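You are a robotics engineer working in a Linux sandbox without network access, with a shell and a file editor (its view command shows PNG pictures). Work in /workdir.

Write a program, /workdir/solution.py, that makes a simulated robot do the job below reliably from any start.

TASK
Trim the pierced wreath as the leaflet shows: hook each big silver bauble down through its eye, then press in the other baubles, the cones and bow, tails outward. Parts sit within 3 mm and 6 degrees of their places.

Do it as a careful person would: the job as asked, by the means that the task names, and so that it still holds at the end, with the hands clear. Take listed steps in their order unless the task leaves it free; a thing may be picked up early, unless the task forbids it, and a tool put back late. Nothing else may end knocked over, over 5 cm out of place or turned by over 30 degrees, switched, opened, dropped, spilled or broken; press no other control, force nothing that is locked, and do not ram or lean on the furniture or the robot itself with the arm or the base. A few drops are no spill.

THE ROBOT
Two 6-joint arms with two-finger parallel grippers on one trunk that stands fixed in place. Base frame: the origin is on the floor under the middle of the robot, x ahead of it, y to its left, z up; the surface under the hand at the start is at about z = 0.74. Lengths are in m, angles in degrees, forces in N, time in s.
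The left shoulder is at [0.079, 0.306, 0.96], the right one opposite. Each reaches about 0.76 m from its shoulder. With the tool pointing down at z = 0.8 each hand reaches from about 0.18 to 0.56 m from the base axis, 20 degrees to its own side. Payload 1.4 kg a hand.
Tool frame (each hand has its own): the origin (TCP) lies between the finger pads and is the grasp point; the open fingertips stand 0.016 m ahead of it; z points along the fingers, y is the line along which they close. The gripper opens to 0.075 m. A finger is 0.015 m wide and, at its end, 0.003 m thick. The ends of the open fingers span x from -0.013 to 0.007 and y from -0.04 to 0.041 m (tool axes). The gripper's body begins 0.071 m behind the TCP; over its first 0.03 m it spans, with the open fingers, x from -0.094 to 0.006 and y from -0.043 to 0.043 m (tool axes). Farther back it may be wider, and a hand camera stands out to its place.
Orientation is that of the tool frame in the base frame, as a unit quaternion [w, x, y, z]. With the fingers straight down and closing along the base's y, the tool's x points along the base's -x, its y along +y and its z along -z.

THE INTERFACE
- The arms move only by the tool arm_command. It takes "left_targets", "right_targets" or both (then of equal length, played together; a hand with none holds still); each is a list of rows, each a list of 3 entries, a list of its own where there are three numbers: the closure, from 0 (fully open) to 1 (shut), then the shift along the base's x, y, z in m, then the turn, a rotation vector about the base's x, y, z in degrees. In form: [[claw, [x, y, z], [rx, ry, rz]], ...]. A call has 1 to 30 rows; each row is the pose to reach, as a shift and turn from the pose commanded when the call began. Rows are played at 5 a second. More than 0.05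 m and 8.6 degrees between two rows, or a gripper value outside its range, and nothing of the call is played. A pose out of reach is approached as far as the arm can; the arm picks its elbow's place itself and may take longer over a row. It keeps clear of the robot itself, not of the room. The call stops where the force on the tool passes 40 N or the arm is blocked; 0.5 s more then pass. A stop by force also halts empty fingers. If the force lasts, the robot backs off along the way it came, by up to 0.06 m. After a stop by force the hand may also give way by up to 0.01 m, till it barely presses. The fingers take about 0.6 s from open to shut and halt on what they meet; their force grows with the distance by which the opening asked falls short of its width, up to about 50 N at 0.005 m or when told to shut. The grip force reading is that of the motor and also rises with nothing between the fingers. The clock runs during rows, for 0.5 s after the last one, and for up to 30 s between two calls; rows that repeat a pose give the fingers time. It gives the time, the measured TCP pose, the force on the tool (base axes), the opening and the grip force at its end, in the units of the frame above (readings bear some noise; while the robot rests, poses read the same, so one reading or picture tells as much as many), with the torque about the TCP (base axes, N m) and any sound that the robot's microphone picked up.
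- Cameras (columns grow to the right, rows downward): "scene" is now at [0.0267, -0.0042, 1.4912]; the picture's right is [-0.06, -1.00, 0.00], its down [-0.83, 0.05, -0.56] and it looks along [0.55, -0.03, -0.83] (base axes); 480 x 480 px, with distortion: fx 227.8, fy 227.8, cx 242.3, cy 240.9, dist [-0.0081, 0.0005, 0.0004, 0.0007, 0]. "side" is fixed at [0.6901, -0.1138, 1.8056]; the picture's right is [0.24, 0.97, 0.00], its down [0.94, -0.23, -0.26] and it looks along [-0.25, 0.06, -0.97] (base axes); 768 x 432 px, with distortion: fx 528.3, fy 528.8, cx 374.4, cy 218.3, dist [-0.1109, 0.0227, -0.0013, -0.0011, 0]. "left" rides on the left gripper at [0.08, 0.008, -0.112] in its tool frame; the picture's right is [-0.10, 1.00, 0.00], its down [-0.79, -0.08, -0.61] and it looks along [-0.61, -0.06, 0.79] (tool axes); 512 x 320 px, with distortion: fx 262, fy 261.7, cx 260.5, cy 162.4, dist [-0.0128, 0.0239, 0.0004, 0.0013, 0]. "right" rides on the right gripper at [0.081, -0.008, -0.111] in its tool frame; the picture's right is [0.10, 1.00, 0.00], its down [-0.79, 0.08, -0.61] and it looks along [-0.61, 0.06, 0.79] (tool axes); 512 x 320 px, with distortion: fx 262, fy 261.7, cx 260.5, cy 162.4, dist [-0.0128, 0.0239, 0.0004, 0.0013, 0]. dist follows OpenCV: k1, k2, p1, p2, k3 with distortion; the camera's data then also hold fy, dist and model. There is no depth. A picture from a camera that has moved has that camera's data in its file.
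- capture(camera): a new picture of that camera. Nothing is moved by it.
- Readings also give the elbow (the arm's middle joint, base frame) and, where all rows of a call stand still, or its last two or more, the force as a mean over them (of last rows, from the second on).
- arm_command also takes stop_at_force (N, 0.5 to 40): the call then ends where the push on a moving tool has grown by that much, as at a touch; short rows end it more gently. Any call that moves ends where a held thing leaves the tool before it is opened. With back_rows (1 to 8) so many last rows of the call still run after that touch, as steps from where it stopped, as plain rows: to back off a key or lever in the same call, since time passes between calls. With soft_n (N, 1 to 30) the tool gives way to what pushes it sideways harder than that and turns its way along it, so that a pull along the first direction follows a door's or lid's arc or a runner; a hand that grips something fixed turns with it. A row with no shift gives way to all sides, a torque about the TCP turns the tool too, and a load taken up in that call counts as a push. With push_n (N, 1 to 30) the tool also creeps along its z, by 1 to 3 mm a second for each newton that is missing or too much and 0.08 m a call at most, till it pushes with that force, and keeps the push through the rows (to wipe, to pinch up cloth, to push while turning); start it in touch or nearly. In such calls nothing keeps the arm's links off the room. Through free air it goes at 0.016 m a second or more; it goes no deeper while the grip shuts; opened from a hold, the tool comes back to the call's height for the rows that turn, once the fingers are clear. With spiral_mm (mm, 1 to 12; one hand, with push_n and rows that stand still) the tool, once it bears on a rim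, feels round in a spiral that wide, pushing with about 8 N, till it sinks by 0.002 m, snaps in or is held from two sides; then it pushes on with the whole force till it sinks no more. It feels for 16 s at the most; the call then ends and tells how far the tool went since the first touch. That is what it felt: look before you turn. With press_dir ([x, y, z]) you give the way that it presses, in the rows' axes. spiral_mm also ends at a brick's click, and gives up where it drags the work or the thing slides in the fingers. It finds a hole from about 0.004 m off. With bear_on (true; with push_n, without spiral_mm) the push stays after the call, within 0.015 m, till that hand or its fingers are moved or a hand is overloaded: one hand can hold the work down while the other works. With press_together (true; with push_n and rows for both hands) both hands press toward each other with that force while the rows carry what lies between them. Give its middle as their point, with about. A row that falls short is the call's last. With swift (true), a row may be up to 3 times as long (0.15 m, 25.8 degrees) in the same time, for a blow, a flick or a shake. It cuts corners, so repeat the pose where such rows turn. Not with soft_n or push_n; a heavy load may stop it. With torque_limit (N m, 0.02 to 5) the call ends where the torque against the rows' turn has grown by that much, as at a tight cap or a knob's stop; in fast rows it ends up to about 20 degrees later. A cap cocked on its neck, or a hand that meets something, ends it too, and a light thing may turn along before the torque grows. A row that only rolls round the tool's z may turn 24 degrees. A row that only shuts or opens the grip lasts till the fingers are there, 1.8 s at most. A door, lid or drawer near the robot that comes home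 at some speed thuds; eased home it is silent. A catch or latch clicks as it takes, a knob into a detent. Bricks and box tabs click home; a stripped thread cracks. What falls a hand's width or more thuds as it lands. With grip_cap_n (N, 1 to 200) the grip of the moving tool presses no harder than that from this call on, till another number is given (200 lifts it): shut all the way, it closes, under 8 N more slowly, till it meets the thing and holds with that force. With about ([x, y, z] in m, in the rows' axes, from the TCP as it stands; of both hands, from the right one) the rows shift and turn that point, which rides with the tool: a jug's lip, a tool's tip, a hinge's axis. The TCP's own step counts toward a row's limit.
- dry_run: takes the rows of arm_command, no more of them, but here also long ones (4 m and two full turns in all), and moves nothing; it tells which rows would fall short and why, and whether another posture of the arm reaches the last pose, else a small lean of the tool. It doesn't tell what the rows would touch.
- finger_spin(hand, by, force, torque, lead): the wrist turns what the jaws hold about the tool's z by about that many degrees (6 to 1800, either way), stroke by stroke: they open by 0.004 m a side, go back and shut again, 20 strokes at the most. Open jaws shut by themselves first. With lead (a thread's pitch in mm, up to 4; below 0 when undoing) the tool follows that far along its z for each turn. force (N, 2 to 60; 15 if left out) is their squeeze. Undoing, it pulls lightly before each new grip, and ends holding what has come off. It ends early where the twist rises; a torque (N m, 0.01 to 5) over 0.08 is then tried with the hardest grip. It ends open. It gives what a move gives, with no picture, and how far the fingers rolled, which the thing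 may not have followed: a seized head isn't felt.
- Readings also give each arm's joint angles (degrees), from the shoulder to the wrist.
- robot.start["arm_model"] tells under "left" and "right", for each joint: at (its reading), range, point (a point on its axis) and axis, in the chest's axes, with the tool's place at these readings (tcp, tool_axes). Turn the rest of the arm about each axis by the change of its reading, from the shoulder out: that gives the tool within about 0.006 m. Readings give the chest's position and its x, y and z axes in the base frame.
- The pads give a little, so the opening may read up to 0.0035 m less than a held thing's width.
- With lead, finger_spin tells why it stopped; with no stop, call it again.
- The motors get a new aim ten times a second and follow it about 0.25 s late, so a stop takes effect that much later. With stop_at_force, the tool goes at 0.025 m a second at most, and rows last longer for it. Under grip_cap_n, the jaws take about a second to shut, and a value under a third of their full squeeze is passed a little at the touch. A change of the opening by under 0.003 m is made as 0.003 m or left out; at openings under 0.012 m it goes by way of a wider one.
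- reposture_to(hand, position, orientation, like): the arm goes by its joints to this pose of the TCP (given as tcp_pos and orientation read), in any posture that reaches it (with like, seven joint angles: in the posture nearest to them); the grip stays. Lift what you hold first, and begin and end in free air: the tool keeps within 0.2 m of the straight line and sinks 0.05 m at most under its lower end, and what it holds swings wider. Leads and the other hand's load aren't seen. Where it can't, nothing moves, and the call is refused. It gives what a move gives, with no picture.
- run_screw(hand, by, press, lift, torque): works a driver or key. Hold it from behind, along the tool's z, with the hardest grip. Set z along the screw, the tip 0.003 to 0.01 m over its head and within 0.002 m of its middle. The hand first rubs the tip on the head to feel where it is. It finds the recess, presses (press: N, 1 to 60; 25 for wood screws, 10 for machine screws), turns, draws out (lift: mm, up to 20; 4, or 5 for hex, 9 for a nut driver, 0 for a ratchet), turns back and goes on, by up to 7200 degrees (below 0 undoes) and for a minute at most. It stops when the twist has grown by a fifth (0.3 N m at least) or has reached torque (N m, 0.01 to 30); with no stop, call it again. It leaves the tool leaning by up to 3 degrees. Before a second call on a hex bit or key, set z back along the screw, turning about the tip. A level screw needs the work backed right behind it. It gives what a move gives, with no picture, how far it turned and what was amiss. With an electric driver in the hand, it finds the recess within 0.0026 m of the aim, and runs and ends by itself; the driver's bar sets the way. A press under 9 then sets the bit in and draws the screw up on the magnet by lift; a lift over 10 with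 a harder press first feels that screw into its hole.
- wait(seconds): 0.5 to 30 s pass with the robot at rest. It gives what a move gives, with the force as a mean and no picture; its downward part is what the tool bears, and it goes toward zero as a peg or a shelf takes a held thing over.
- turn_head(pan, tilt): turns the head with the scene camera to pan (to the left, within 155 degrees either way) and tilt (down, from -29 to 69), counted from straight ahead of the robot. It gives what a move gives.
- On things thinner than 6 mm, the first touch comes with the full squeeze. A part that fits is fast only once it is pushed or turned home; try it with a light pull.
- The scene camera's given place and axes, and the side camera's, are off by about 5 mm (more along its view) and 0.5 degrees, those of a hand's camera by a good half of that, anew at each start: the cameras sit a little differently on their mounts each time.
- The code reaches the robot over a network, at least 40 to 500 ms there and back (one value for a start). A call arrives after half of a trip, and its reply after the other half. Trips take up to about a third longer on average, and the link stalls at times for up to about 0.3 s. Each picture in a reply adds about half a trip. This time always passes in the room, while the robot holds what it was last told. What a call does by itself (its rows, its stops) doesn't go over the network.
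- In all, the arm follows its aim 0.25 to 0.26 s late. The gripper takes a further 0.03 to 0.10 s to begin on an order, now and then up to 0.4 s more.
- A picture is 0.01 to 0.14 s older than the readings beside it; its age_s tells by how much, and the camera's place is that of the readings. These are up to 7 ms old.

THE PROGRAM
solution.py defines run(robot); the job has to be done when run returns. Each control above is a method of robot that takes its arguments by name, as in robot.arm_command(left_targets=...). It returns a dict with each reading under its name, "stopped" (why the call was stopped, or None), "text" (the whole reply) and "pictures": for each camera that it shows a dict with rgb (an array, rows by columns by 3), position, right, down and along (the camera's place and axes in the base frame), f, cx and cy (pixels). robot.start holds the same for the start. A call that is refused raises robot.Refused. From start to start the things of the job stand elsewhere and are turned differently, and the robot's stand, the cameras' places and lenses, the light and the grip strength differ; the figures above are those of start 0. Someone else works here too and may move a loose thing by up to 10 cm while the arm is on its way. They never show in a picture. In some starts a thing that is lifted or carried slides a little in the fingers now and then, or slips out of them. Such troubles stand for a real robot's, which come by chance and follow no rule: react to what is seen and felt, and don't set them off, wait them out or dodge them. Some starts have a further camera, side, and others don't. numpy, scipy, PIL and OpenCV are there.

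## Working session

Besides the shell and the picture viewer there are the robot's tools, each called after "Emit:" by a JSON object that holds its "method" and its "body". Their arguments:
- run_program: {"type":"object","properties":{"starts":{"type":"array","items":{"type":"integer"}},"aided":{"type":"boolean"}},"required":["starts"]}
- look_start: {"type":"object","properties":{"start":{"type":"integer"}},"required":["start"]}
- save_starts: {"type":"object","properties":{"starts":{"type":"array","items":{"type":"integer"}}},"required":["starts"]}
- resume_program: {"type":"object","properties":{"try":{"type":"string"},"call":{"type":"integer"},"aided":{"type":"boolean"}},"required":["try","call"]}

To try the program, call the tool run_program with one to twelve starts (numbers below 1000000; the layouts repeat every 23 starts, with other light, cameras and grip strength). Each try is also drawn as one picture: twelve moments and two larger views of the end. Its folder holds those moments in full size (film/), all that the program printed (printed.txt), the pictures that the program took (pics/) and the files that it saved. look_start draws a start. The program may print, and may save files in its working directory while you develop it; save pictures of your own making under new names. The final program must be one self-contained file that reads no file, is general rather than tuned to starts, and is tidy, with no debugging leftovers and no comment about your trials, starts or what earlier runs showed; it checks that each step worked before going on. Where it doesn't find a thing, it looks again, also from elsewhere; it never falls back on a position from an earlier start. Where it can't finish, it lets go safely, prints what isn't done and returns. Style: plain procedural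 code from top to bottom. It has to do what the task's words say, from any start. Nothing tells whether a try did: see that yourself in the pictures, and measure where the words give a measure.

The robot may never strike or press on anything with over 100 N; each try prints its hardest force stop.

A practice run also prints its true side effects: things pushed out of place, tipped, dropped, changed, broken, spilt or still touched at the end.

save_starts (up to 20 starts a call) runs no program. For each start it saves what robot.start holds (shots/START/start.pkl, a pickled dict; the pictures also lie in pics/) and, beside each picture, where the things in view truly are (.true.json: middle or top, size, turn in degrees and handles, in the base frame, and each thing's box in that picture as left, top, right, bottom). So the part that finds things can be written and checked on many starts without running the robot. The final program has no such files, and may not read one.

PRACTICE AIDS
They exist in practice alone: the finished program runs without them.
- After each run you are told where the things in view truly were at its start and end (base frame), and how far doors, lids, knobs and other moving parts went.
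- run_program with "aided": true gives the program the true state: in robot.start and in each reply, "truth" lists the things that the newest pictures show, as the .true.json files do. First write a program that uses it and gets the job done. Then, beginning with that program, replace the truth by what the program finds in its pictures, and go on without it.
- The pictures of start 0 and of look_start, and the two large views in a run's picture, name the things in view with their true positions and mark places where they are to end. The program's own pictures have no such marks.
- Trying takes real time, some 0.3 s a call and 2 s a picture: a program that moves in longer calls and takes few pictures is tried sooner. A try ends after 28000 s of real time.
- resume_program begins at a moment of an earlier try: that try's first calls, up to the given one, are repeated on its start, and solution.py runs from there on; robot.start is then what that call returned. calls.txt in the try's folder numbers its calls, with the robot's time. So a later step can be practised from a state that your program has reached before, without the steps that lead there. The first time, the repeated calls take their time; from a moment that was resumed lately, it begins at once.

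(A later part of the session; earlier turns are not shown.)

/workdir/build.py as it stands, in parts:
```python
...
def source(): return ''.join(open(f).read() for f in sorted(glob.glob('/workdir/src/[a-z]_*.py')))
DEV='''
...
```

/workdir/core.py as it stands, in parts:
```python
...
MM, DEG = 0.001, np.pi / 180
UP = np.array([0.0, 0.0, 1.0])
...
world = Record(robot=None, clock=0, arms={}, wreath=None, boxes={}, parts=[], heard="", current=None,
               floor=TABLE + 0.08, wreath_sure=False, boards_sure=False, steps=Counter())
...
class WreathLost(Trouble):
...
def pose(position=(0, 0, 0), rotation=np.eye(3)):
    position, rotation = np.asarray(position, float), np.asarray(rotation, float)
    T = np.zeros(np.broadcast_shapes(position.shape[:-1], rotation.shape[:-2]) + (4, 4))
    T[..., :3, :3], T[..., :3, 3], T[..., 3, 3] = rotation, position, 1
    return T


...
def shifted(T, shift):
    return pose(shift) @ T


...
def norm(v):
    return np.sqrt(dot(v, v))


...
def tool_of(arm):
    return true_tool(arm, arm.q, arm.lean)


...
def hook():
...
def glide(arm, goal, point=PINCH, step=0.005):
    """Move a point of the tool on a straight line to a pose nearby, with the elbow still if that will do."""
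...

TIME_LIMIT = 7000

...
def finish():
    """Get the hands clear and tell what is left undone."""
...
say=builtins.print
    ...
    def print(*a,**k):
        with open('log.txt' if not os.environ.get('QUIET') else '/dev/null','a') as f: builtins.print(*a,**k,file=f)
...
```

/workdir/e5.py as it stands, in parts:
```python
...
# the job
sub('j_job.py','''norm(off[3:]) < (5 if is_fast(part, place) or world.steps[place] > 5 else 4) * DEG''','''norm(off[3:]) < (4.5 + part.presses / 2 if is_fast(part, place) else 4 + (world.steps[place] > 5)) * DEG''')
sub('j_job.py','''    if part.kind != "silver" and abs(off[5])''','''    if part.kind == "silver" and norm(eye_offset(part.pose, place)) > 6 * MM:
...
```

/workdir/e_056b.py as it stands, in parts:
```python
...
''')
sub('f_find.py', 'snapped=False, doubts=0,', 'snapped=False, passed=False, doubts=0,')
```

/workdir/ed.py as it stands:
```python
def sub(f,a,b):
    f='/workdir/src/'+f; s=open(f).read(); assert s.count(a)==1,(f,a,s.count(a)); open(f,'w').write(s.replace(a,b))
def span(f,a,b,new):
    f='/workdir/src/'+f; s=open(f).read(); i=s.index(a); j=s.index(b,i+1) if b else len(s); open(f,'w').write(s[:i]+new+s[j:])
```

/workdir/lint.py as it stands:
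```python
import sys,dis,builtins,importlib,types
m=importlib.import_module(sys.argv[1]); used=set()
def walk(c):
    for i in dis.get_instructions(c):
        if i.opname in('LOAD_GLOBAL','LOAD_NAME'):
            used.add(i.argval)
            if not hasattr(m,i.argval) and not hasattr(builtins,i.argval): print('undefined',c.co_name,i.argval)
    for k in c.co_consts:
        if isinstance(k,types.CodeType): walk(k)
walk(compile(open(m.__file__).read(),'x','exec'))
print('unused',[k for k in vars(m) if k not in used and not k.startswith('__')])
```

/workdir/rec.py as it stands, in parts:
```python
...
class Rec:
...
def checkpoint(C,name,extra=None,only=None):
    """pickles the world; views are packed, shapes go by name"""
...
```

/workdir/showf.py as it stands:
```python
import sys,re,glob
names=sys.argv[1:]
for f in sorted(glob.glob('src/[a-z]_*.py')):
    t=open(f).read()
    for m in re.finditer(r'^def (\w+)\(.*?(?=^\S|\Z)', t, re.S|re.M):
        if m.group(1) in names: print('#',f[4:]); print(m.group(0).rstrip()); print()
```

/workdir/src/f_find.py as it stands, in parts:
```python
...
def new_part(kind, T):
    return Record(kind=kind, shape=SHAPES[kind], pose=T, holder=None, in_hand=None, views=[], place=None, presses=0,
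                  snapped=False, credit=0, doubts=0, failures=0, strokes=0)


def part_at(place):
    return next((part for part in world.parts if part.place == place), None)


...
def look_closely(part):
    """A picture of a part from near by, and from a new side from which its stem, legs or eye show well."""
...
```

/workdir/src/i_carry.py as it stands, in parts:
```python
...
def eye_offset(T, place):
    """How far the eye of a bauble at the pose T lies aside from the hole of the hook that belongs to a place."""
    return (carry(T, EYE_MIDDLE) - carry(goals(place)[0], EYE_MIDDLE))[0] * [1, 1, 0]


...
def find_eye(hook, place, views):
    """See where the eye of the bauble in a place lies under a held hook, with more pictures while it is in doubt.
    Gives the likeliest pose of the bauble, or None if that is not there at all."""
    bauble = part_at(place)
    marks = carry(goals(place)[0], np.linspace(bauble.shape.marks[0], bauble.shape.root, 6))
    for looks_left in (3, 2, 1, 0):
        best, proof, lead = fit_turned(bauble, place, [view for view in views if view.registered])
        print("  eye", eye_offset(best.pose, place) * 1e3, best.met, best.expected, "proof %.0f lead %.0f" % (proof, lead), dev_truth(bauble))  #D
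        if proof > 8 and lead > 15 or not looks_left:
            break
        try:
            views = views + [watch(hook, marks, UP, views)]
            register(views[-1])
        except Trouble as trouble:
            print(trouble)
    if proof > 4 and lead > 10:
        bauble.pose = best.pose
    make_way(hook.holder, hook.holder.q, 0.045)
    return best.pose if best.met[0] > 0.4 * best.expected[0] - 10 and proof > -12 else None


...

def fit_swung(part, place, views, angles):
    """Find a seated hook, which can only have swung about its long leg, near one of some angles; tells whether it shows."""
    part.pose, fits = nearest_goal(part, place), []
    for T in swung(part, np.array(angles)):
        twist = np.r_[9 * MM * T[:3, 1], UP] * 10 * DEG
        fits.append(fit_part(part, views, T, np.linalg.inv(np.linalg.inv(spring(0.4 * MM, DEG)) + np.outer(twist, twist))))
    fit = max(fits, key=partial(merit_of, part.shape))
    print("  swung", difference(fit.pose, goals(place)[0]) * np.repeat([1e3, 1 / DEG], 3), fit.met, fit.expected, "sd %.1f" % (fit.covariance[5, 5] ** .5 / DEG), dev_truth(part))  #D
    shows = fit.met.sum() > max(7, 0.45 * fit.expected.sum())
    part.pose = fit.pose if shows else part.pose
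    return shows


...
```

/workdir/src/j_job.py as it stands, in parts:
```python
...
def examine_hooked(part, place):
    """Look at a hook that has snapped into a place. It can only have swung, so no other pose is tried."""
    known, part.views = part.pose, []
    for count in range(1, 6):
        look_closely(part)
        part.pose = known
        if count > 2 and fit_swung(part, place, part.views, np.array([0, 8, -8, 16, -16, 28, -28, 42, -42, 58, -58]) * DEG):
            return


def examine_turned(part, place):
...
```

```bash
cd /workdir && python3 showf.py fit_turned eye_offset lower put draw_out beside_bead plan_swing swing_left swung; cat ed.py; grep -n "is_threaded\|find_eye" src/*.py
```

```text
# h_plan.py
def swing_left(part, place):
    """By how much a hook in its place has yet to be swung about its long leg, on the side away from its bauble."""
    home = goals(place)[0]
    bauble = heading(goals(place - 3)[0, :3, 3] - carry(home, part.shape.marks)[0])
    now, wanted = ((heading(T[:3, 0]) - bauble) % (2 * np.pi) for T in (part.pose, home))
    return wanted - now

# h_plan.py
def swung(part, angle):
    return part.pose @ pose(part.shape.marks[0]) @ turn(2, angle) @ pose(-part.shape.marks[0])

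# h_plan.py
def beside_bead(hook, sense, angle, styles, gap):
    """Tool poses at which a fingertip meets an upright hook so as to swing it on in a sense (+1 or -1), and the chance
    that it bears on the hook's outer half in spite of errors."""
    R, corners, rows = rolled(styles, angle)[:, :3, :3], fingertip(gap), np.arange(len(styles))
    axes = hook[:3, :3].T @ R
    ends = corners[:4] @ np.swapaxes(axes, 1, 2)
    origins = -np.c_[ends[..., :2].mean(1), ends[..., 2].min(1) + 8 * MM]
    shifts = np.outer(ALONG_HOOK, [1, 0, 0]) + np.outer([-2.5 * MM, 2.5 * MM], UP)[:, None]
    points = HOOK_FACE * [1, -sense, 1] - shifts[..., None, :] - origins[:, None, None, None]
    runs = passage(points @ axes[:, None, None], -sense * axes[:, None, None, None, 1], corners)
    run, lever = np.minimum(runs.min(-1), 1), HOOK_FACE[runs.argmin(-1), 0]
    bears = ((lever >= 0) * (np.abs(np.gradient(run, axis=-1)) < 2 * MM) * (0.9 + 0.1 * lever / (9 * MM))).min(1)
    bears *= between(np.ptp(run, axis=1), 7 * MM, 2.5 * MM)
    chances = gaussian_filter1d(bears, 1.2, mode="constant") * (bears > 0)
    k = np.clip(chances.argmax(1) + styles[:, 4].astype(int), 0, len(ALONG_HOOK) - 1)
    return pose(carry(hook, origins + np.c_[ALONG_HOOK[k], sense * run.mean(1)[rows, k], 0 * k]), R), chances[rows, k]

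# h_plan.py
def plan_swing(part, angle):
    """The best way to swing a seated hook by an angle, or by as much of it as there is room for."""
    best = Record(cost=np.inf)
    for share, gap in itertools.product((1, 0.6, 0.3), (0, 0.034, -0.034)):
        for arm in world.arms.values() if best.cost > 1.2 + 4 * (1 - share) else ():
            option = swing_with(part, arm, gap, share * angle)
            option.cost += 4 * (1 - share)
            best = min(best, option, key=lambda way: way.cost)
    if np.isinf(best.cost):
        raise Trouble("there is no room to swing the hook")
    print("  swing by %.0f of %.0f" % (best.angle / DEG, angle / DEG), best.arm.name, best.gap, "cost %.1f lean %.0f" % (best.cost, np.arccos(-rolled(best.style, 0)[0, 2, 2]) / DEG), best.style[0, 3:])  #D
    return best

# i_carry.py
def draw_out(part):
    """Draw a held part straight up from the wreath; unless that is seen to stay down, put it back and let go."""
    arm, inserted = part.holder, is_inserted(part)
    start, tip = tool_of(arm), carry(part.in_hand, part.shape.marks[:1])[0]
    glide(arm, shifted(start, (depth_of(part, start @ part.in_hand) + 0.01) * UP), tip, 0.003)
    if not inserted:
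        return
    world.wreath_sure = False
    if (rise := wreath_lift(view := look(arm))) is None:
        with suppress(Trouble):
            rise = wreath_lift(view := watch(part, carry(start, tip[None]), UP, [view]))
    if rise is None or rise > 5 * MM:
        try:
            glide(arm, start, tip)
        finally:
            let_go(part)
        raise WreathLost(f"the wreath may come up with the {part.kind} part")
    register(view)

# i_carry.py
def eye_offset(T, place):
    """How far the eye of a bauble at the pose T lies aside from the hole of the hook that belongs to a place."""
    return (carry(T, EYE_MIDDLE) - carry(goals(place)[0], EYE_MIDDLE))[0] * [1, 1, 0]

# i_carry.py
def fit_turned(bauble, place, views):
    """The best fit of a big bauble that has only turned a little in its seat, the evidence for its eye,
    and by how much that is ahead of fits that have the eye elsewhere."""
    fits = [fit_part(bauble, views, goals(place)[0] @ turn(2, angle * DEG), spring(MM, np.array([3, 3, 2.5]) * DEG), (4, 3, 2, 2))
            for angle in (-13, -5, 0, 5, 13)]
    proofs, eyes = np.array([proof_of(bauble.shape, fit) for fit in fits]), np.array([eye_offset(fit.pose, place) for fit in fits])
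    elsewhere = norm(eyes - eyes[proofs.argmax()]) > 4 * MM
    return fits[proofs.argmax()], proofs.max(), proofs.max() - proofs[elsewhere].max(initial=-20)

# i_carry.py
def lower(part, rest, place, correction):
    """Bring a held part down to its rest on the way to a place; tells whether it went in."""
    arm, depth = part.holder, depth_of(part, rest)
    goal = inverse(correction) @ rest @ inverse(part.in_hand)
    tip = carry(part.in_hand, part.shape.marks[:1] * (part.kind != "silver"))[0]
    loose = part.kind == "silver" or not depth
    mouth, hooking = goal if loose else shifted(goal, (depth - MM) * UP), part.kind == "hook" and not loose
    if joint_room(joints_for(arm, shifted(goal, np.multiply.outer([-0.003, depth + 0.012], UP)))).min() < 0:
        raise Trouble(f"the {arm.name} arm does not reach down")
    if hooking:
        thread(part, place - 3, mouth, tip)
    else:
        above = on_arc(arm, mouth, tip, 4.5 * MM)
        ready = short_of(arm, above, tip, 0.008 * UP)
        glide(arm, ready, tip)
        steer(arm, ready, tip, 1.5 * MM, 4 * MM)
        glide(arm, above, tip)
        steer(arm, above, tip)
    dev_show(arm, "above %s" % (miss_at(arm, on_arc(arm, mouth, tip, 4.5 * MM), tip) * np.repeat([1e3, 1 / DEG], 3)))  #D
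    stays = sink(arm, shifted(mouth, -3 * MM * UP * (not loose)), tip)
    dev_show(arm, "sunk %s stays %.1f" % (miss_at(arm, mouth, tip) * np.repeat([1e3, 1 / DEG], 3), stays * 1e3))  #D
    if hooking and not is_threaded(part, place - 3):
        return False
    if loose:
        bear(arm, -3 * UP * (depth > 0), tip)
        dev_show(arm, "bears %s" % (miss_at(arm, goal, tip) * np.repeat([1e3, 1 / DEG], 3)))  #D
        return -miss_at(arm, goal, tip)[2] < 3 * MM
    entered = stays < 1.5 * MM
    for force in (2, 4, 7):
        if stays < 1.5 * MM:
            glide(arm, shifted(tool_of(arm), miss_at(arm, goal, tip)[2] * UP), tip, 0.003)
        bear(arm, -force * UP, tip)
        dev_show(arm, "bears %.1f %s" % (force, miss_at(arm, goal, tip) * np.repeat([1e3, 1 / DEG], 3)))  #D
        stays = -miss_at(arm, mouth, tip)[2] + 3 * MM
        if "snap" in world.heard:
            return True
        if norm(miss_at(arm, goal, tip)[:2]) > (6 + 6 * entered) * MM:
            return False
        if -miss_at(arm, goal, tip)[2] < 0.45 * depth:
            return True
    return -miss_at(arm, goal, tip)[2] < depth - 9 * MM

# i_carry.py
def put(part, leg, place):
    """Carry a held part to its next rest on the way to a place, and leave it there."""
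    arm = part.holder
    for _ in range(4):
        if leg.taker:
            return hand_over(part, leg.taker)
        depth = depth_of(part, leg.rest)
        hover = joints_for(arm, shifted(leg.rest, (depth + 0.016) * UP) @ inverse(part.in_hand))
        make_way(arm, hover)
        travel(arm, hover)
        check_grip(part)
        if not depth:
            check_boards([look(arm)])
        correction = measure_in_hand(part) if depth else np.eye(4)
        leg.rest = spun_to_suit(part, leg.rest)
        if norm(difference(inverse(correction) @ leg.rest, tool_of(arm) @ part.in_hand)[3:]) < 5 * DEG:
            break
        leg = plan(part, goals(place)) or leg
    else:
        raise Trouble(f"the {part.kind} part keeps turning in the fingers")
    make_way(arm, arm.q, 0.045)
    world.heard = ""
    if not lower(part, shifted(leg.rest, leg.lift * UP), place, correction):
        relax(arm)
        draw_out(part)
        raise Trouble(f"the {part.kind} part does not go in")
    if leg.home and not leg.lift and part.kind != "silver":
        press(part, arm, carry(part.in_hand, part.shape.marks[:1])[0])
    home = leg.home and has_snapped(part, place)
    print("  left at", difference(correction @ tool_of(arm) @ part.in_hand, leg.rest) * np.repeat([1e3, 1 / DEG], 3))  #D
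    let_go(part)
    part.pose, part.failures = shifted(leg.rest, leg.lift * UP * (leg.home and not home)), 0

def sub(f,a,b):
    f='/workdir/src/'+f; s=open(f).read(); assert s.count(a)==1,(f,a,s.count(a)); open(f,'w').write(s.replace(a,b))
def span(f,a,b,new):
    f='/workdir/src/'+f; s=open(f).read(); i=s.index(a); j=s.index(b,i+1) if b else len(s); open(f,'w').write(s[:i]+new+s[j:])
src/i_carry.py:302:def find_eye(hook, place, views):
src/i_carry.py:326:    if (find_eye(hook, place, hook.views) is None or norm(eye_offset(bauble.pose, place)) > 0.01) and bauble.doubts < 2:
src/i_carry.py:343:def is_threaded(hook, place):
src/i_carry.py:347:    bauble, likely = part_at(place), find_eye(hook, place, [view])
src/i_carry.py:375:    if hooking and not is_threaded(part, place - 3):
```

```bash
cd /workdir && grep -n "finally" -A4 src_055/i_carry.py | tail -20; grep -n "def swing" -A32 src_056/i_carry.py | tail -12; python3 showf.py glide steer short_of relax
```

```text
115:    finally:
116-        end = tool_of(arm)
117-        glide(arm, shifted(end, 0.01 * way_up(end) - 0.002 * unit(stroke.shift)))
118-        glide(arm, shifted(end, APPROACH * way_up(end)), PINCH, 0.008)
119-
--
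576:    finally:
577-        glide(arm, shifted(tool_of(arm), -4 * MM * sense * part.pose[:3, 1]))
578-        glide(arm, shifted(tool_of(arm), APPROACH * (way_out(goal) if stroke.gap else way_up(goal))), PINCH, 0.008)
573-            if left < 2.5 * DEG or late > 4 * MM or abs(miss_at(arm, goal, PINCH)[2]) > 4 * MM:
574-                break
575-            part.pose = swung(part, step := sense * min(0.6 * left, 15 * DEG))
576-            glide(arm, goal := shifted(meeting(), late * sense * part.pose[:3, 1]), PINCH, 0.003)
577-            steer(arm, goal, PINCH, 0.7 * MM + 1.5 * MM * min(left, 1), 2 * MM)
578-            register(view := look(arm))
579-            if fit_swung(part, place, [view], [0, -1.2 * step]):
580-                late = max(-sense * miss_at(arm, meeting(), PINCH)[:3] @ part.pose[:3, 1], -2 * MM)
581-            dev_show(arm, "late %.1f %s" % (late * 1e3, miss_at(arm, goal, PINCH) * np.repeat([1e3, 1 / DEG], 3)))  #D
582-    finally:
583-        glide(arm, tool_of(arm) @ pose(-0.012 * UP))
584-        glide(arm, shifted(tool_of(arm), APPROACH * (way_out(goal) if stroke.gap else way_up(goal))), PINCH, 0.008)
# g_hands.py
def steer(arm, goal, point, across=0.6 * MM, along=2 * MM):
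    """Bring a point of the tool finely to a pose, moving only the joints that are worth it.
    It may miss by so much across and along the arc on which the shoulder moves it."""
    arc = unit(leverage(arm, arm.q, point)[:3, 1])
    weights = np.eye(6) * 2 / DEG
    weights[:3, :3] = 2 * (np.eye(3) / across + np.outer(arc, arc) * (1 / along - 1 / across))
    for _ in range(10):
        miss = weights @ miss_at(arm, goal, point)
        if norm(miss[:3]) < 2 and norm(miss[3:]) < 3.5:
            return True
        A = weights @ leverage(arm, arm.q, point) * DEG
        parts = A * JOINT_SETS[:, None, :]
        steps = np.linalg.solve(np.swapaxes(parts, 1, 2) @ parts + 2 * np.eye(6), (miss @ parts)[..., None])[..., 0]
        costs = ((steps @ A.T - miss) ** 2).sum(1) + 2 * (steps ** 2).sum(1) + JOINT_SETS @ (SLIP ** 2 * (A ** 2).sum(0))
        creep(arm, [arm.q + steps[costs.argmin()] * DEG])
    return False

# g_hands.py
def glide(arm, goal, point=PINCH, step=0.005):
    """Move a point of the tool on a straight line to a pose nearby, with the elbow still if that will do."""
    start = tool_of(arm) @ pose(point)
    change = difference(goal @ pose(point), start)
    count = int(max(norm(change[:3]) / step, norm(change[3:]) * 0.1 / step)) + 1
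    poses = nudged(start, np.linspace(0, 1, count + 1)[:, None] * change) @ pose(-point)
    if elbow_still(arm, arm.q, goal, point)[1] < 1.6:
        line = np.array([elbow_still(arm, arm.q, T, point)[0] for T in poses])
    else:
        line = joints_for(arm, poses, arm.lean)
    if joint_room(line).min() < -DEG:
        raise Trouble(f"the {arm.name} arm cannot go straight on")
    creep(arm, line[1:] - line[0] + arm.q)

# g_hands.py
def short_of(arm, goal, point, shift):
    """The pose, off the pose goal by a shift, from which the tool gets there with the elbow still."""
    q, turned = elbow_still(arm, joints_at(arm, goal), shifted(goal, shift), point)
    return true_tool(arm, q, arm.lean) if turned < 4 and joint_room(q) > 0 else shifted(goal, shift)

# g_hands.py
def relax(arm):
    """Take all force off the tool."""
    bear(arm, np.zeros(3), np.zeros(3))
```

```bash
cd /workdir && cat > e_058.py <<'EOF'
from ed import *
sub('f_find.py', "snapped=False, credit=0, doubts=0, failures=0, strokes=0)", "snapped=False, credit=0, doubts=0, misses=0, failures=0, strokes=0)")
sub('i_carry.py', '''    Gives the likeliest pose of the bauble, or None if that is not there at all."""
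    bauble = part_at(place)
''', '''    Gives whether the bauble is there at all, and how often its eye showed beside the hole."""
    bauble, astray = part_at(place), 0
''')
sub('i_carry.py', '''        if proof > 8 and lead > 15 or not looks_left:
''', '''        astray += proof > 5 and norm(eye_offset(best.pose, place)) > 4.6 * MM
        if proof > 8 and lead > 15 or not looks_left:
''')
sub('i_carry.py', "    return best.pose if best.met[0] > 0.4 * best.expected[0] - 10 and proof > -12 else None\n",
    "    return best.met[0] > 0.4 * best.expected[0] - 10 and proof > -12, astray\n")
sub('i_carry.py', "if (find_eye(hook, place, hook.views) is None or norm(", "if (not find_eye(hook, place, hook.views)[0] or norm(")
span('i_carry.py', "    bauble, likely = part_at(place), find_eye(hook, place, [view])", "\n\n\ndef lower",
'''    bauble, (_, astray) = part_at(place), find_eye(hook, place, [view])
    if norm(eye_offset(bauble.pose, place)) < 5.4 * MM and (astray < 2 or bauble.misses > 3):
        return True
    bauble.misses += 1
    if bauble.misses % 2 == 0:
        bauble.place = None
    return False''')
sub('i_carry.py', "def fit_swung(part, place, views, angles):", "def fit_swung(part, place, views, angles, share=0.45):")
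sub('i_carry.py', "max(7, 0.45 * fit.expected.sum())", "max(7, share * fit.expected.sum())")
sub('j_job.py', '''    known, part.views = part.pose, []
    for count in range(1, 6):
        look_closely(part)
        part.pose = known
        if count > 2 and fit_swung(part, place, part.views, np.array([0, 8, -8, 16, -16, 28, -28, 42, -42, 58, -58]) * DEG):
            return
''', '''    known, part.views = part.pose, []
    angles = np.array([0, 8, -8, 16, -16, 28, -28, 42, -42, 58, -58]) * DEG
    for count in range(1, 6):
        look_closely(part)
        part.pose = known
        if count > 2 and fit_swung(part, place, part.views, angles, 0.6 - 0.05 * count):
            return
''')
sub('i_carry.py', '''        glide(arm, tool_of(arm) @ pose(-0.012 * UP))
''', '''        clear = shifted(tool_of(arm), -2.5 * MM * sense * part.pose[:3, 1])
        glide(arm, clear @ pose(-0.002 * UP))
        glide(arm, clear @ pose(-0.012 * UP))
''')
EOF
python3 e_058.py && python3 build.py && python3 lint.py core && python3 showf.py is_threaded find_eye && python3 build.py final && python3 lint.py solution; wc solution.py; grep -n "dev_\|#D\|truth\|open(\|pickle\|import" solution.py; cat build.py
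```

```text
unused ['run', 'say']
# i_carry.py
def find_eye(hook, place, views):
    """See where the eye of the bauble in a place lies under a held hook, with more pictures while it is in doubt.
    Gives whether the bauble is there at all, and how often its eye showed beside the hole."""
    bauble, astray = part_at(place), 0
    marks = carry(goals(place)[0], np.linspace(bauble.shape.marks[0], bauble.shape.root, 6))
    for looks_left in (3, 2, 1, 0):
        best, proof, lead = fit_turned(bauble, place, [view for view in views if view.registered])
        print("  eye", eye_offset(best.pose, place) * 1e3, best.met, best.expected, "proof %.0f lead %.0f" % (proof, lead), dev_truth(bauble))  #D
        astray += proof > 5 and norm(eye_offset(best.pose, place)) > 4.6 * MM
        if proof > 8 and lead > 15 or not looks_left:
            break
        try:
            views = views + [watch(hook, marks, UP, views)]
            register(views[-1])
        except Trouble as trouble:
            print(trouble)
    if proof > 4 and lead > 10:
        bauble.pose = best.pose
    make_way(hook.holder, hook.holder.q, 0.045)
    return best.met[0] > 0.4 * best.expected[0] - 10 and proof > -12, astray

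# i_carry.py
def is_threaded(hook, place):
    """Whether the leg of a held hook, with its tip in the hole, is inside the eye of the bauble in a place."""
    with suppress(WreathLost):
        register(view := look(hook.holder))
    bauble, (_, astray) = part_at(place), find_eye(hook, place, [view])
    if norm(eye_offset(bauble.pose, place)) < 5.4 * MM and (astray < 2 or bauble.misses > 3):
        return True
    bauble.misses += 1
    if bauble.misses % 2 == 0:
        bauble.place = None
    return False

unused ['run']
  3347  22032 168938 solution.py
8:import itertools
9:from collections import Counter
10:from contextlib import suppress
11:from functools import cache, partial
12:from types import SimpleNamespace as Record
14:import cv2
15:import numpy as np
16:from scipy.ndimage import gaussian_filter1d
17:from scipy.spatial import ConvexHull
18:from scipy.spatial.transform import Rotation
1101:def in_metres(kind, materials, importance, probes, solids, wires=(), **lengths):
1103:    return Record(kind=kind, materials=materials, importance=np.array(importance),
1296:    return np.where(edges.met, np.log(0.75 / chance), np.log(0.25 / (1 - chance))) / crowd * shape.importance[edges.pieces]
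import glob,sys
def source(): return ''.join(open(f).read() for f in sorted(glob.glob('/workdir/src/[a-z]_*.py')))
DEV='''

np.set_printoptions(precision=2,suppress=True,linewidth=200)
KIND={'big eyed bauble':'silver','beaded wreath hook':'hook','capless red bauble':'red','capless gold bauble':'gold','stemmed pine cone':'cone','velvet bow':'bow'}
import builtins,os
say=builtins.print
if '/runs/' in os.getcwd() or os.environ.get('QUIET') or not os.getcwd().startswith('/workdir'):
    def print(*a,**k):
        with open('log.txt' if not os.environ.get('QUIET') else '/dev/null','a') as f: builtins.print(*a,**k,file=f)
def dev_truth(part):
    T=[t for t in getattr(world.robot,'truth',None) or [] if KIND.get(t['name'])==part.kind]
    if not T: return ''
    t=min(T,key=lambda t:norm(np.array(t['centre'])-part.pose[:3,3])); return 'TRUE',t['centre'],round(t['yaw'],1),t['tilt']
def dev_checkpoint():
    import rec,sys
    take_readings(world.robot.wait(seconds=.5)); rec.checkpoint(sys.modules[__name__],'ck_%d.pkl'%world.robot.n,None,0)
def dev_show(arm,t=''):
    print('  ',t,'t=%.0f n=%d'%(world.robot.clock,world.robot.n),'tool',tool_of(arm)[:3,3]*1e3,'F',arm.force,'gap %.1f'%(arm.gap*1e3),world.heard.replace('None','').split())
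def dev_mark(name,part,T,extra=None):
    import rec,sys
    if world.robot is None: return
    rec.checkpoint(sys.modules[__name__],'d_%04d_%s_%s.pkl'%(world.robot.n,name,part.kind),(part,T,extra,getattr(world.robot,'truth',None)),part)
    ims=[]
    for v in part.views:
        u=project(v,T[None,:3,3])[0]; r=.055/norm(T[:3,3]-v.pose[:3,3])*v.focal[0]; k=130/r; M=np.array([[k,0,130-k*u[0]],[0,k,130-k*u[1]]])
        c=cv2.warpAffine((255*np.clip((v.rgb-12)/255,0,1)**.8*(.7+.3*v.free[...,None])).astype(np.uint8),M,(260,260),flags=cv2.INTER_CUBIC)
        p,n,_=outline(part.shape,v,T)
        for x in project(v,carry(T,p))@M[:,:2].T+M[:,2]: cv2.circle(c,tuple(np.round(x*16).astype(int)),8,(0,255,0),-1,cv2.LINE_AA,4)
        ims.append(c)
    cv2.imwrite('m_%04d_%s_%s.png'%(world.robot.n,name,part.kind),np.hstack(ims)[:,:,::-1])
'''
if __name__=='__main__':
    open('/workdir/core.py','w').write(source()+DEV)
    if 'final' in sys.argv: open('/workdir/solution.py','w').write(''.join(l for l in source().splitlines(True) if not l.rstrip().endswith('#D')))
```

```bash
cd /workdir && cat dev_solution.py; sed -n 1,200p dv.py | head -80; sed -n 1,60p solution.py; nproc
```

```text
import sys
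sys.path.insert(0, '/workdir')
import dv
def run(robot):
    dv.dev_run(robot, limit=5000)
# helpers for the physical tests
import sys,time,pickle; sys.path.insert(0,'/workdir')
import core as C, rec
from core import *
np.set_printoptions(precision=2,suppress=True,linewidth=200)
KIND={'big eyed bauble':'silver','beaded wreath hook':'hook','capless red bauble':'red','capless gold bauble':'gold','stemmed pine cone':'cone','velvet bow':'bow'}
N=dict(silver=3,hook=3,red=3,gold=3,cone=2,bow=1)
def setup():
    start_arms()
    for a in world.arms.values(): park(a)
    find_leaflet(glance_at_wreath())
    for k in range(3):
        try: V=calibrate(); break
        except Trouble as t:
            print(t)
            for a in world.arms.values(): park(a)
    S=[look()]
    for a in world.arms.values():
        s=survey(a); S+=s; park(a); find_board(a.name,S[0],s)
    world.floor=TABLE; V=S[1:]
    for k in N:
        c,m=likely_centres(SHAPES[k],V); F=[]
        for p,x in list(zip(c,m))[:N[k]+4]:
            part=new_part(k,pose(p)); W=best_views(V,p)
            if W: f=search_part(part,W,p); part.pose=f.pose; F.append((share_met(f)+x*.5,part))
        got=[]
        for x,p in sorted(F,key=lambda r:-r[0]):
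            if len(got)<N[k] and all(norm(p.pose[:3,3]-o.pose[:3,3])>.02 for o in got): got.append(p); print(k,p.pose[:3,3]*1e3,'%.2f'%x)
        world.parts+=got
    take_readings(world.robot.wait(seconds=.5))
    rec.checkpoint(C,'ck.pkl',S); print('calls',world.robot.n)
def resume(robot,d,name='ck.pkl'):
    x=rec.restore(C,f'/workdir/runs/{d}/{name}')
    for a in world.arms.values(): a.adrift=getattr(a,"adrift",False); a.lean=getattr(a,'lean',np.zeros(6)); a.leads=getattr(a,'leads',np.zeros((3,6))); a.lag_bias=a.lag_bias*~UNLOADED
    for p in world.parts:
        for k,x in vars(new_part(p.kind,p.pose)).items(): vars(p).setdefault(k,x)
    take_readings(robot.start); return x
def tr(kind,p):
    T=[t for t in world.robot.truth or [] if KIND.get(t['name'])==kind]
    if not T: return None
    t=min(T,key=lambda t:norm(np.array(t['centre'])-p)); return t['centre'],round(t['yaw'],1),t['tilt']
def inspect(part,arms,n=3):
    part.views=[]
    for k in range(n): look_closely(part,arms)
    f=search_part(part,part.views,part.pose[:3,3]); part.pose=f.pose
    print('seen',part.kind,part.pose[:3,3]*1e3,'z',part.pose[:3,2],'x',part.pose[:3,0],f.met,f.expected,tr(part.kind,part.pose[:3,3]))
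def nearest(kind,p): return min((x for x in world.parts if x.kind==kind),key=lambda x:norm(x.pose[:2,3]-p[:2]))
def show(arm,t=''):
    print(t,'tool',tool_of(arm)[:3,3]*1e3,'F',arm.force,'lag',(arm.aim-arm.q)/DEG,'gap %.1f'%(arm.gap*1e3),arm.grip_force,world.heard.replace('None','').split()); world.heard=''
def compare():
    """lists the parts against the truth of the newest scene picture"""
    T=world.robot.capture(camera='scene').get('truth') or []
    world.truth0=T; out=[]
    for t in T:
        k=KIND.get(t['name'])
        if k:
            d=[norm(p.pose[:3,3]-t['centre']) for p in world.parts if p.kind==k]
            if not d or min(d)>.022: out.append(('MISSED',k,t['centre']))
    say('parts',len(world.parts),'seen',len(T)-1,out)
def surroundings(s):
    import glob,json
    for d in sorted(glob.glob('/workdir/runs/0[345]*_start*'),key=lambda d:int(d.split('start')[1])!=s):
        F=[x for x in sorted(glob.glob(d+'/pics/*_scene.png'),key=lambda f:int(f.split('/')[-1].split('_')[0])) if '000_' not in x]
        if int(d.split('start')[1])%23==s%23 and F and len(glob.glob(d+'/pics/*'))>100 and d.split('/')[-1][:3] in ('046','050'): break
    f=F[0]; j=json.load(open(f[:-4]+'.json')) if glob.glob(f[:-4]+'.json') else json.load(open(d+'/pics/000_scene.json'))
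    j['rgb']=cv2.imread(f)[...,::-1]; world.boxes.pop('back',0); find_surroundings(make_view(j))
def auto_resume(robot):
    """finds the checkpoint that belongs to the moment resumed; False at a fresh start"""
    import os,glob,re
    world.robot=rec.Rec(robot); t=robot.start['clock']
    if t<5: return False
    s=int(re.search(r'start(\d+)',os.getcwd()).group(1)); best=[]
    for f in glob.glob(f'/workdir/runs/*_start{s}/ck*.pkl'):
        d=os.path.dirname(f); m=re.search(r'ck_(\d+)',f)
        if not os.path.exists(d+'/calls.txt'): continue
        L=open(d+'/calls.txt').read().splitlines(); n=int(m.group(1)) if m else len(L)
        if n<=len(L): best.append((abs(float(L[n-1].split()[1])-t),f))
    dt,f=min(best); say('resumed',f,dt); resume(robot,f.split('/')[-2],f.split('/')[-1])
    if f.endswith('/ck.pkl'): world.boxes.update(pickle.load(open('/workdir/v/boards.pkl','rb'))[s%23])
    if 'cup' not in world.boxes: surroundings(s)
"""Trim the pierced wreath as the leaflet shows.

The arms are first calibrated against the wreath's own hole pattern. Every part is then found
by fitting its shape to the edges in the hand cameras' pictures, carried to its place (set down
and taken anew on the way where one grip cannot do it), pressed home and checked.
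Lengths are in metres, angles in radians and poses are 4x4 matrices in the base frame.
"""
import itertools
from collections import Counter
from contextlib import suppress
from functools import cache, partial
from types import SimpleNamespace as Record

import cv2
import numpy as np
from scipy.ndimage import gaussian_filter1d
from scipy.spatial import ConvexHull
from scipy.spatial.transform import Rotation

MM, DEG = 0.001, np.pi / 180
UP = np.array([0.0, 0.0, 1.0])
TABLE = 0.74
random = np.random.default_rng(0)
world = Record(robot=None, clock=0, arms={}, wreath=None, boxes={}, parts=[], heard="", current=None,
               floor=TABLE + 0.08, wreath_sure=False, boards_sure=False, steps=Counter())


class Trouble(Exception):
    """A step did not work out and has to be planned anew."""


class WreathLost(Trouble):
    """The wreath has to be found anew."""


# ---------------------------------------------------------------- poses

def pose(position=(0, 0, 0), rotation=np.eye(3)):
    position, rotation = np.asarray(position, float), np.asarray(rotation, float)
    T = np.zeros(np.broadcast_shapes(position.shape[:-1], rotation.shape[:-2]) + (4, 4))
    T[..., :3, :3], T[..., :3, 3], T[..., 3, 3] = rotation, position, 1
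    return T


def turn(axis, angle):
    """A turn about the x, y or z axis (0, 1, 2)."""
    i, j = (axis + 1) % 3, (axis + 2) % 3
    T = np.zeros(np.shape(angle) + (4, 4)) + np.eye(4)
    T[..., i, i] = T[..., j, j] = np.cos(angle)
    T[..., j, i], T[..., i, j] = np.sin(angle), -np.sin(angle)
    return T


def rotation(vector):
    vector = np.array(vector, float)
    return Rotation.from_rotvec(vector.reshape(-1, 3)).as_matrix().reshape(vector.shape + (3,))


def inverse(T):
    R = np.swapaxes(T[..., :3, :3], -1, -2)
2
```

```bash
cd /workdir && sed -n 80,140p dv.py; cat rec.py | head -70; python3 showf.py take_readings call capture look 2>/dev/null | head -120
```

```text
    if 'cup' not in world.boxes: surroundings(s)
    return True
def one_thread():
    import ctypes,glob,os
    for f in glob.glob(os.path.dirname(np.__file__)+'.libs/*openblas*'):
        L=ctypes.CDLL(f)
        for n in ('scipy_openblas_set_num_threads64_','openblas_set_num_threads64_','openblas_set_num_threads'):
            if hasattr(L,n): getattr(L,n)(1)
    cv2.setNumThreads(1)
one_thread()

def verdict(T):
    """truth list -> per place: offset in mm (radial, tangential, up), tilt, yaw"""
    W=[t for t in T if t['name']=='pierced wreath'][0]; keep=world.wreath
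    world.wreath=pose([*W['centre'][:2],WREATH_TOP])@turn(2,W['yaw']*DEG); out=[]; bad=[]
    for place,(kind,ang) in enumerate(PLACES):
        c={'silver':carry(turn(1,114*DEG),np.array([[0,0,9.3]]))[0],'hook':[0,0,-15.7],'red':[0,0,-5.3],'gold':[0,0,-5.3],'cone':[0,0,-5],'bow':[7.4,0,-10.3]}[kind]
        e=carry(goals(place)[0],np.array([c])*MM)[0]; L=[t for t in T if KIND.get(t['name'])==kind]
        if not L: bad.append((place,kind,'unseen')); continue
        t=min(L,key=lambda t:norm(t['centre']-e)); o=(t['centre']-e)@(world.wreath@turn(2,ang*DEG))[:3,:3]*1e3
        yaw=(t['yaw']-heading(goals(place)[0][:3,0])/DEG+180)%360-180
        if kind=='hook': yaw=(t['yaw']-W['yaw']+90+180)%360-180
        if kind=='bow': o[2]-=3
        out.append((place,kind,np.round(o).tolist(),t['tilt'],round(yaw)))
        if norm(o)>2.9 or abs(t['tilt']-114*(kind=='silver'))>4 or kind in('red','gold') and t['centre'][2]>.7855 or kind in('silver','bow','hook') and abs((yaw-90+180)%360-180)>4: bad.append(out[-1])
    world.wreath=keep; return out,bad
def skip_set_up(robot):
    import os,glob,re
    s=int(re.search(r'start(\d+)',os.getcwd()).group(1))
    F=sorted(glob.glob(f'/workdir/runs/037_start{s}/ck_*.pkl'),key=lambda f:int(re.search(r'ck_(\d+)',f).group(1)))[:1]+glob.glob(f'/workdir/runs/031_start{s}/ck.pkl')+glob.glob(f'/workdir/runs/030_start{s}/ck.pkl')
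    if not F: return False
    f=F[0]; rec.restore(C,f); world.robot.n=0
    if f.endswith('/ck.pkl'): world.boxes.update(pickle.load(open('/workdir/v/boards.pkl','rb'))[s%23])
    if 'cup' not in world.boxes: surroundings(s)
    for a in world.arms.values(): a.q=None; a.claw=0.0; a.adrift=False; a.way=np.zeros(6); a.lean=np.zeros(6); a.leads=np.zeros((3,6)); a.lag_bias=a.lag_bias*~UNLOADED
    for p in world.parts:
        for k,x in vars(new_part(p.kind,p.pose)).items(): vars(p).setdefault(k,x)
    take_readings(robot.start); world.floor=TABLE+.06
    for a in world.arms.values(): park(a)
    world.floor=TABLE; return True
def dev_run(robot,limit=3300,skip=True,job=None):
    import traceback
    try:
        fresh=not auto_resume(robot); world.robot.limit=limit; world.robot.clock=robot.start['clock']
        if fresh and not (skip and skip_set_up(robot)): set_up(); dev_checkpoint()
        (job or do_job)()
    except Trouble as t: say('TROUBLE',t)
    except rec.TimeUp: say('TIME UP')
    except Exception: say(traceback.format_exc()[-1200:]); C.print(traceback.format_exc())
    finish()
    T=world.robot.capture(camera='scene').get('truth')
    say('t %.0f'%world.robot.clock,'unfilled',[p for p in range(15) if not part_at(p)],'steps',[world.steps[p] for p in range(15)])
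    if T:
        out,bad=verdict(T); C.print('VERDICT',out); say('bad',[b for b in bad if part_at(b[0])])
# development wrapper: records every call and reply
import pickle,time,cv2,copy,numpy as np
class TimeUp(Exception): pass
class Rec:
    def __init__(s,robot): s.robot=robot; s.start=robot.start; s.Refused=robot.Refused; s.log=[]; s.truth=robot.start.get('truth'); s.n=0; s.last=robot.start; s.clock=0; s.known=[]; s.limit=1e9
    def __getattr__(s,name):
        f=getattr(s.robot,name)
        def g(**kw):
            s.n+=1; r=f(**kw)
            if r.get('truth'): s.truth=r['truth']; s.watch()
            if s.clock>s.limit: s.limit=1e9; raise TimeUp()
            s.last=r; s.clock=r.get('clock',s.clock)
            return r
        return g
    def watch(s):
        T=s.truth; d=lambda a,b:np.linalg.norm(np.subtract(a['centre'],b['centre']))+1e3*(a['name']!=b['name'])
        K=list(s.known); new=[]
        for t in T:
            k=min(K,key=lambda k:d(k,t),default=None)
            if k is not None and d(k,t)<.0016 and abs(k['tilt']-t['tilt'])<3: K.remove(k)
            else: new.append(t)
        for t in new:
            k=min(K,key=lambda k:d(k,t),default=None); total={'pierced wreath':1,'velvet bow':1,'stemmed pine cone':2}.get(t['name'],3)
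            if k is not None and d(k,t)<10 and (d(k,t)<.02 or sum(x['name']==t['name'] for x in s.known)>=total):
                K.remove(k); s.known.remove(k)
                with open('log.txt','a') as f: print('      MOVED',t['name'].split()[-2:],k['centre'],k['yaw'],k['tilt'],'->',t['centre'],t['yaw'],t['tilt'],'n',s.n,file=f)
            s.known.append(t)
def packview(v):
    d={k:x for k,x in vars(v).items() if k not in('rgb','free','arm') and isinstance(x,(np.ndarray,float,int,str))}
    d['gains']=v.arm.gains if v.arm else np.ones(3,np.float32); d['rgb']=cv2.imencode('.png',np.clip(v.rgb/d['gains']-11.5,0,255).astype(np.uint8))[1]; d['free']=cv2.imencode('.png',v.free.astype(np.uint8))[1]; d['arm']=v.arm.name if v.arm else None
    return d
def unpackview(d,C):
    v=C.Record(**d); v.cues={}; v.slack=d.get('slack',1); v.rgb=(cv2.imdecode(d['rgb'],1).astype(np.float32)+12)*d.get('gains',np.float32(1)); v.free=cv2.imdecode(d['free'],0).astype(np.float32); v.arm=C.world.arms.get(d['arm']); return v
def checkpoint(C,name,extra=None,only=None):
    """pickles the world; views are packed, shapes go by name"""
    class P(pickle.Pickler):
        def persistent_id(s,o):
            if isinstance(o,C.Record) and hasattr(o,'rgb'): return ('view',pickle.dumps(packview(o)))
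            if isinstance(o,C.Record) and hasattr(o,'solids'): return ('shape',o.kind)
            if o is C.world.robot: return ('robot',0)
    keep=[(p,p.views) for p in C.world.parts if p is not only and p is not getattr(C.world,'current',None)]
    for p,v in keep: p.views=[]
    w=dict(vars(C.world))
    if only is not None: w.pop('surveyed',None)
    with open(name,'wb') as f: P(f).dump((w,C.world.robot.n,extra))
    for p,v in keep: p.views=v
def restore(C,name):
    views=[]
    class U(pickle.Unpickler):
        def persistent_load(s,k):
            if k[0]=='shape': return C.SHAPES[k[1]]
            if k[0]=='robot': return C.world.robot
            d=pickle.loads(k[1]); v=unpackview(d,C); views.append((v,d['arm'])); return v
    w,n,extra=U(open(name,'rb')).load()
    vars(C.world).update(w)
    for v,a in views: v.arm=C.world.arms.get(a)
    if C.world.robot is not None: C.world.robot.n=n
    return extra
# a_base.py
def take_readings(reply):
    """Joint angles from the joint and tool readings together, which is finer than either."""
    for arm in world.arms.values():
        side = np.sign(arm.shoulder[1])
        read = np.array(reply[arm.name + "_joint angles"]) * DEG
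        q = np.array([-side * read[0], read[1], read[3], read[4], side * (read[5] - np.pi / 2), side * read[6]])
        w, x, y, z = reply[arm.name + "_orientation"]
        tool = pose(reply[arm.name + "_tcp_pos"], Rotation.from_quat([x, y, z, w]).as_matrix())
        weights = np.repeat([1 / (0.1 * MM), 1 / (0.05 * DEG)], 3)
        A = np.vstack([jacobian(arm, q, tool[:3, 3]) * weights[:, None], np.eye(6) / (0.04 * DEG)])
        misfit = np.r_[difference(tool, forward(arm, q)) * weights, np.zeros(6)]
        q = q + np.linalg.lstsq(A, misfit, rcond=None)[0]
        if arm.q is None:
            arm.q = arm.aim = q
        pushed = (arm.aim - q - arm.lag_bias) / (friction_lag(arm, q, 1) - arm.lag_bias)
        arm.q, arm.lean = q, np.clip(np.where(UNLOADED, arm.lean + (q - arm.q) / BACKLASH, pushed), -1, 1)
        arm.gap, arm.grip_force = reply[arm.name + "_finger_gap"], reply[arm.name + "_grasp_force"]
        arm.force = np.array(reply[arm.name + "_wrist_force"])
    world.heard += " " + str(reply.get("heard", ""))
    world.clock = reply["clock"]

# b_wreath.py
def look(arm=None):
    """A new picture from an arm's camera, or from the head."""
    name = arm.name if arm else "scene"
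    return make_view(world.robot.capture(camera=name)["pictures"][name], arm)
```

```bash
cd /workdir && cp solution.py final_058.py && cat > envtest.py <<'EOF'
import os, sys
def show():
    print({k: v for k, v in os.environ.items() if 'THREAD' in k})
    import numpy as np, cv2, time
    print('cv2 threads', cv2.getNumThreads(), 'cpus', os.cpu_count())
    a = np.random.rand(800, 800); t = time.time(); c = time.process_time()
    for _ in range(10): a @ a
    print('wall', time.time() - t, 'cpu', time.process_time() - c)
EOF
cat > solution.py <<'EOF'
import sys
sys.path.insert(0, '/workdir')
import envtest
def run(robot):
    envtest.show()
EOF
python3 -c "import threadpoolctl" ; python3 -c "import envtest; envtest.show()"
```

```text
{}
cv2 threads 2 cpus 2
wall 0.12127065658569336 cpu 0.23317633000000004Traceback (most recent call last):
  File "<string>", line 1, in <module>
    import threadpoolctl
ModuleNotFoundError: No module named 'threadpoolctl'
```

Emit:
{"method": "run_program", "body": {"starts": [0], "aided": true}}

```text
start 0: the program ran to its end; ended at 0 s after 0 calls; force stops 0; side effects: none; picture: runs/057_start0/film.png
truly, at the start (base frame, m): pierced wreath middle [0.517, -0.013, 0.756], turned -90.0 degrees; big eyed bauble middle [0.408, 0.32, 0.786], turned -151.0 degrees; big eyed bauble middle [0.483, 0.318, 0.786], turned -151.0 degrees; big eyed bauble middle [0.558, 0.316, 0.786], turned -151.0 degrees; beaded wreath hook middle [0.449, 0.187, 0.744], turned 105.0 degrees; capless red bauble middle [0.376, -0.241, 0.782], turned -93.0 degrees; capless gold bauble middle [0.372, -0.312, 0.782], turned -93.0 degrees; beaded wreath hook middle [0.655, 0.193, 0.744], turned -2.0 degrees; capless red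 bauble middle [0.438, -0.244, 0.782], turned -93.0 degrees; capless gold bauble middle [0.477, -0.416, 0.758], turned -30.0 degrees; beaded wreath hook middle [0.314, 0.227, 0.744], turned 78.0 degrees; capless red bauble middle [0.5, -0.247, 0.782], turned -93.0 degrees; capless gold bauble middle [0.587, -0.402, 0.758], turned 52.0 degrees; stemmed pine cone middle [0.375, -0.427, 0.753], turned -61.0 degrees; stemmed pine cone middle [0.663, -0.216, 0.753], turned -175.0 degrees; velvet bow middle [0.603, -0.289, 0.77], turned -93.0 degrees
truly, at the end (base frame, m): pierced wreath middle [0.517, -0.013, 0.756], turned -90.0 degrees; big eyed bauble middle [0.408, 0.32, 0.786], turned -151.0 degrees; big eyed bauble middle [0.483, 0.318, 0.786], turned -151.0 degrees; big eyed bauble middle [0.558, 0.316, 0.786], turned -151.0 degrees; beaded wreath hook middle [0.449, 0.187, 0.744], turned 105.0 degrees; capless red bauble middle [0.376, -0.241, 0.782], turned -93.0 degrees; capless gold bauble middle [0.372, -0.312, 0.782], turned -93.0 degrees; beaded wreath hook middle [0.655, 0.193, 0.744], turned -2.0 degrees; capless red bauble middle [0.438, -0.244, 0.782], turned -93.0 degrees; capless gold bauble middle [0.477, -0.416, 0.758], turned -30.0 degrees; beaded wreath hook middle [0.314, 0.227, 0.744], turned 78.0 degrees; capless red bauble middle [0.5, -0.247, 0.782], turned -93.0 degrees; capless gold bauble middle [0.587, -0.402, 0.758], turned 52.0 degrees; stemmed pine cone middle [0.375, -0.427, 0.753], turned -61.0 degrees; stemmed pine cone middle [0.663, -0.216, 0.753], turned -175.0 degrees; velvet bow middle [0.603, -0.289, 0.77], turned -93.0 degrees
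{'OPENBLAS_NUM_THREADS': '1', 'OMP_NUM_THREADS': '1'}
cv2 threads 2 cpus 2
wall 0.19423460960388184 cpu 0.191467884
```

```bash
cd /workdir && cat > build_log.py <<'EOF'
# one file that also logs its steps
import build
src = build.source().replace("def run(robot):", "def run_job(robot):").replace("TIME_LIMIT = 7000", "TIME_LIMIT = 5500")
dev = build.DEV.replace("import rec,sys", "pass").replace("rec.checkpoint(sys.modules[__name__]", "checkpoint(Module()")
rec = open('rec.py').read()
tail = '''
class Module:
    def __getattr__(s, k): return globals()[k]
def run(robot):
    import traceback
    cv2.setNumThreads(1)
    try: run_job(Rec(robot))
    except Exception:
        say(traceback.format_exc()[-1200:]); print(traceback.format_exc()); finish()
    say('t %.0f' % world.robot.clock, 'unfilled', [p for p in range(15) if not part_at(p)], 'steps', [world.steps[p] for p in range(15)])
'''
open('solution.py', 'w').write(src + dev + rec + tail)
EOF
python3 build_log.py && python3 -c "
import solution as S
print([n for n in ('checkpoint','restore','Rec','packview','TimeUp','copy','time') if n in open('core.py').read().replace('dev_checkpoint','').replace('rec.checkpoint','').split()])
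S.checkpoint
" && python3 lint.py solution; grep -n "^def \(checkpoint\|restore\|packview\|unpackview\)\|^class " solution.py; grep -n "\btime\b\|\bcopy\b" core.py | grep -v '"""\|\.copy()' | head; cp -r src src_058
```

```text
[]
unused ['time', 'copy', 'restore', 'run']
28:class Trouble(Exception):
32:class WreathLost(Trouble):
3422:class TimeUp(Exception): pass
3423:class Rec:
3447:def packview(v):
3451:def unpackview(d,C):
3453:def checkpoint(C,name,extra=None,only=None):
3466:def restore(C,name):
3479:class Module:
```

```bash
cd /workdir && f=$(ls runs/056_start74/ck_*.pkl | tail -1); g=$(ls runs/056_start74/d_*.pkl | tail -1); for x in $f $g; do python3 - "$x" <<'EOF'
import pickletools,sys
ops=list(pickletools.genops(open(sys.argv[1],'rb').read()))
print({a for o,a,_ in ops if isinstance(a,str) and a in('core','dv','rec','functools','builtins','collections','types')})
EOF
done; df -h /workdir | tail -1; du -sh runs
```

```text
{'types', 'collections'}
{'types', 'collections'}
/dev/vda        252G   22G   60G  27% /
20G	runs
```

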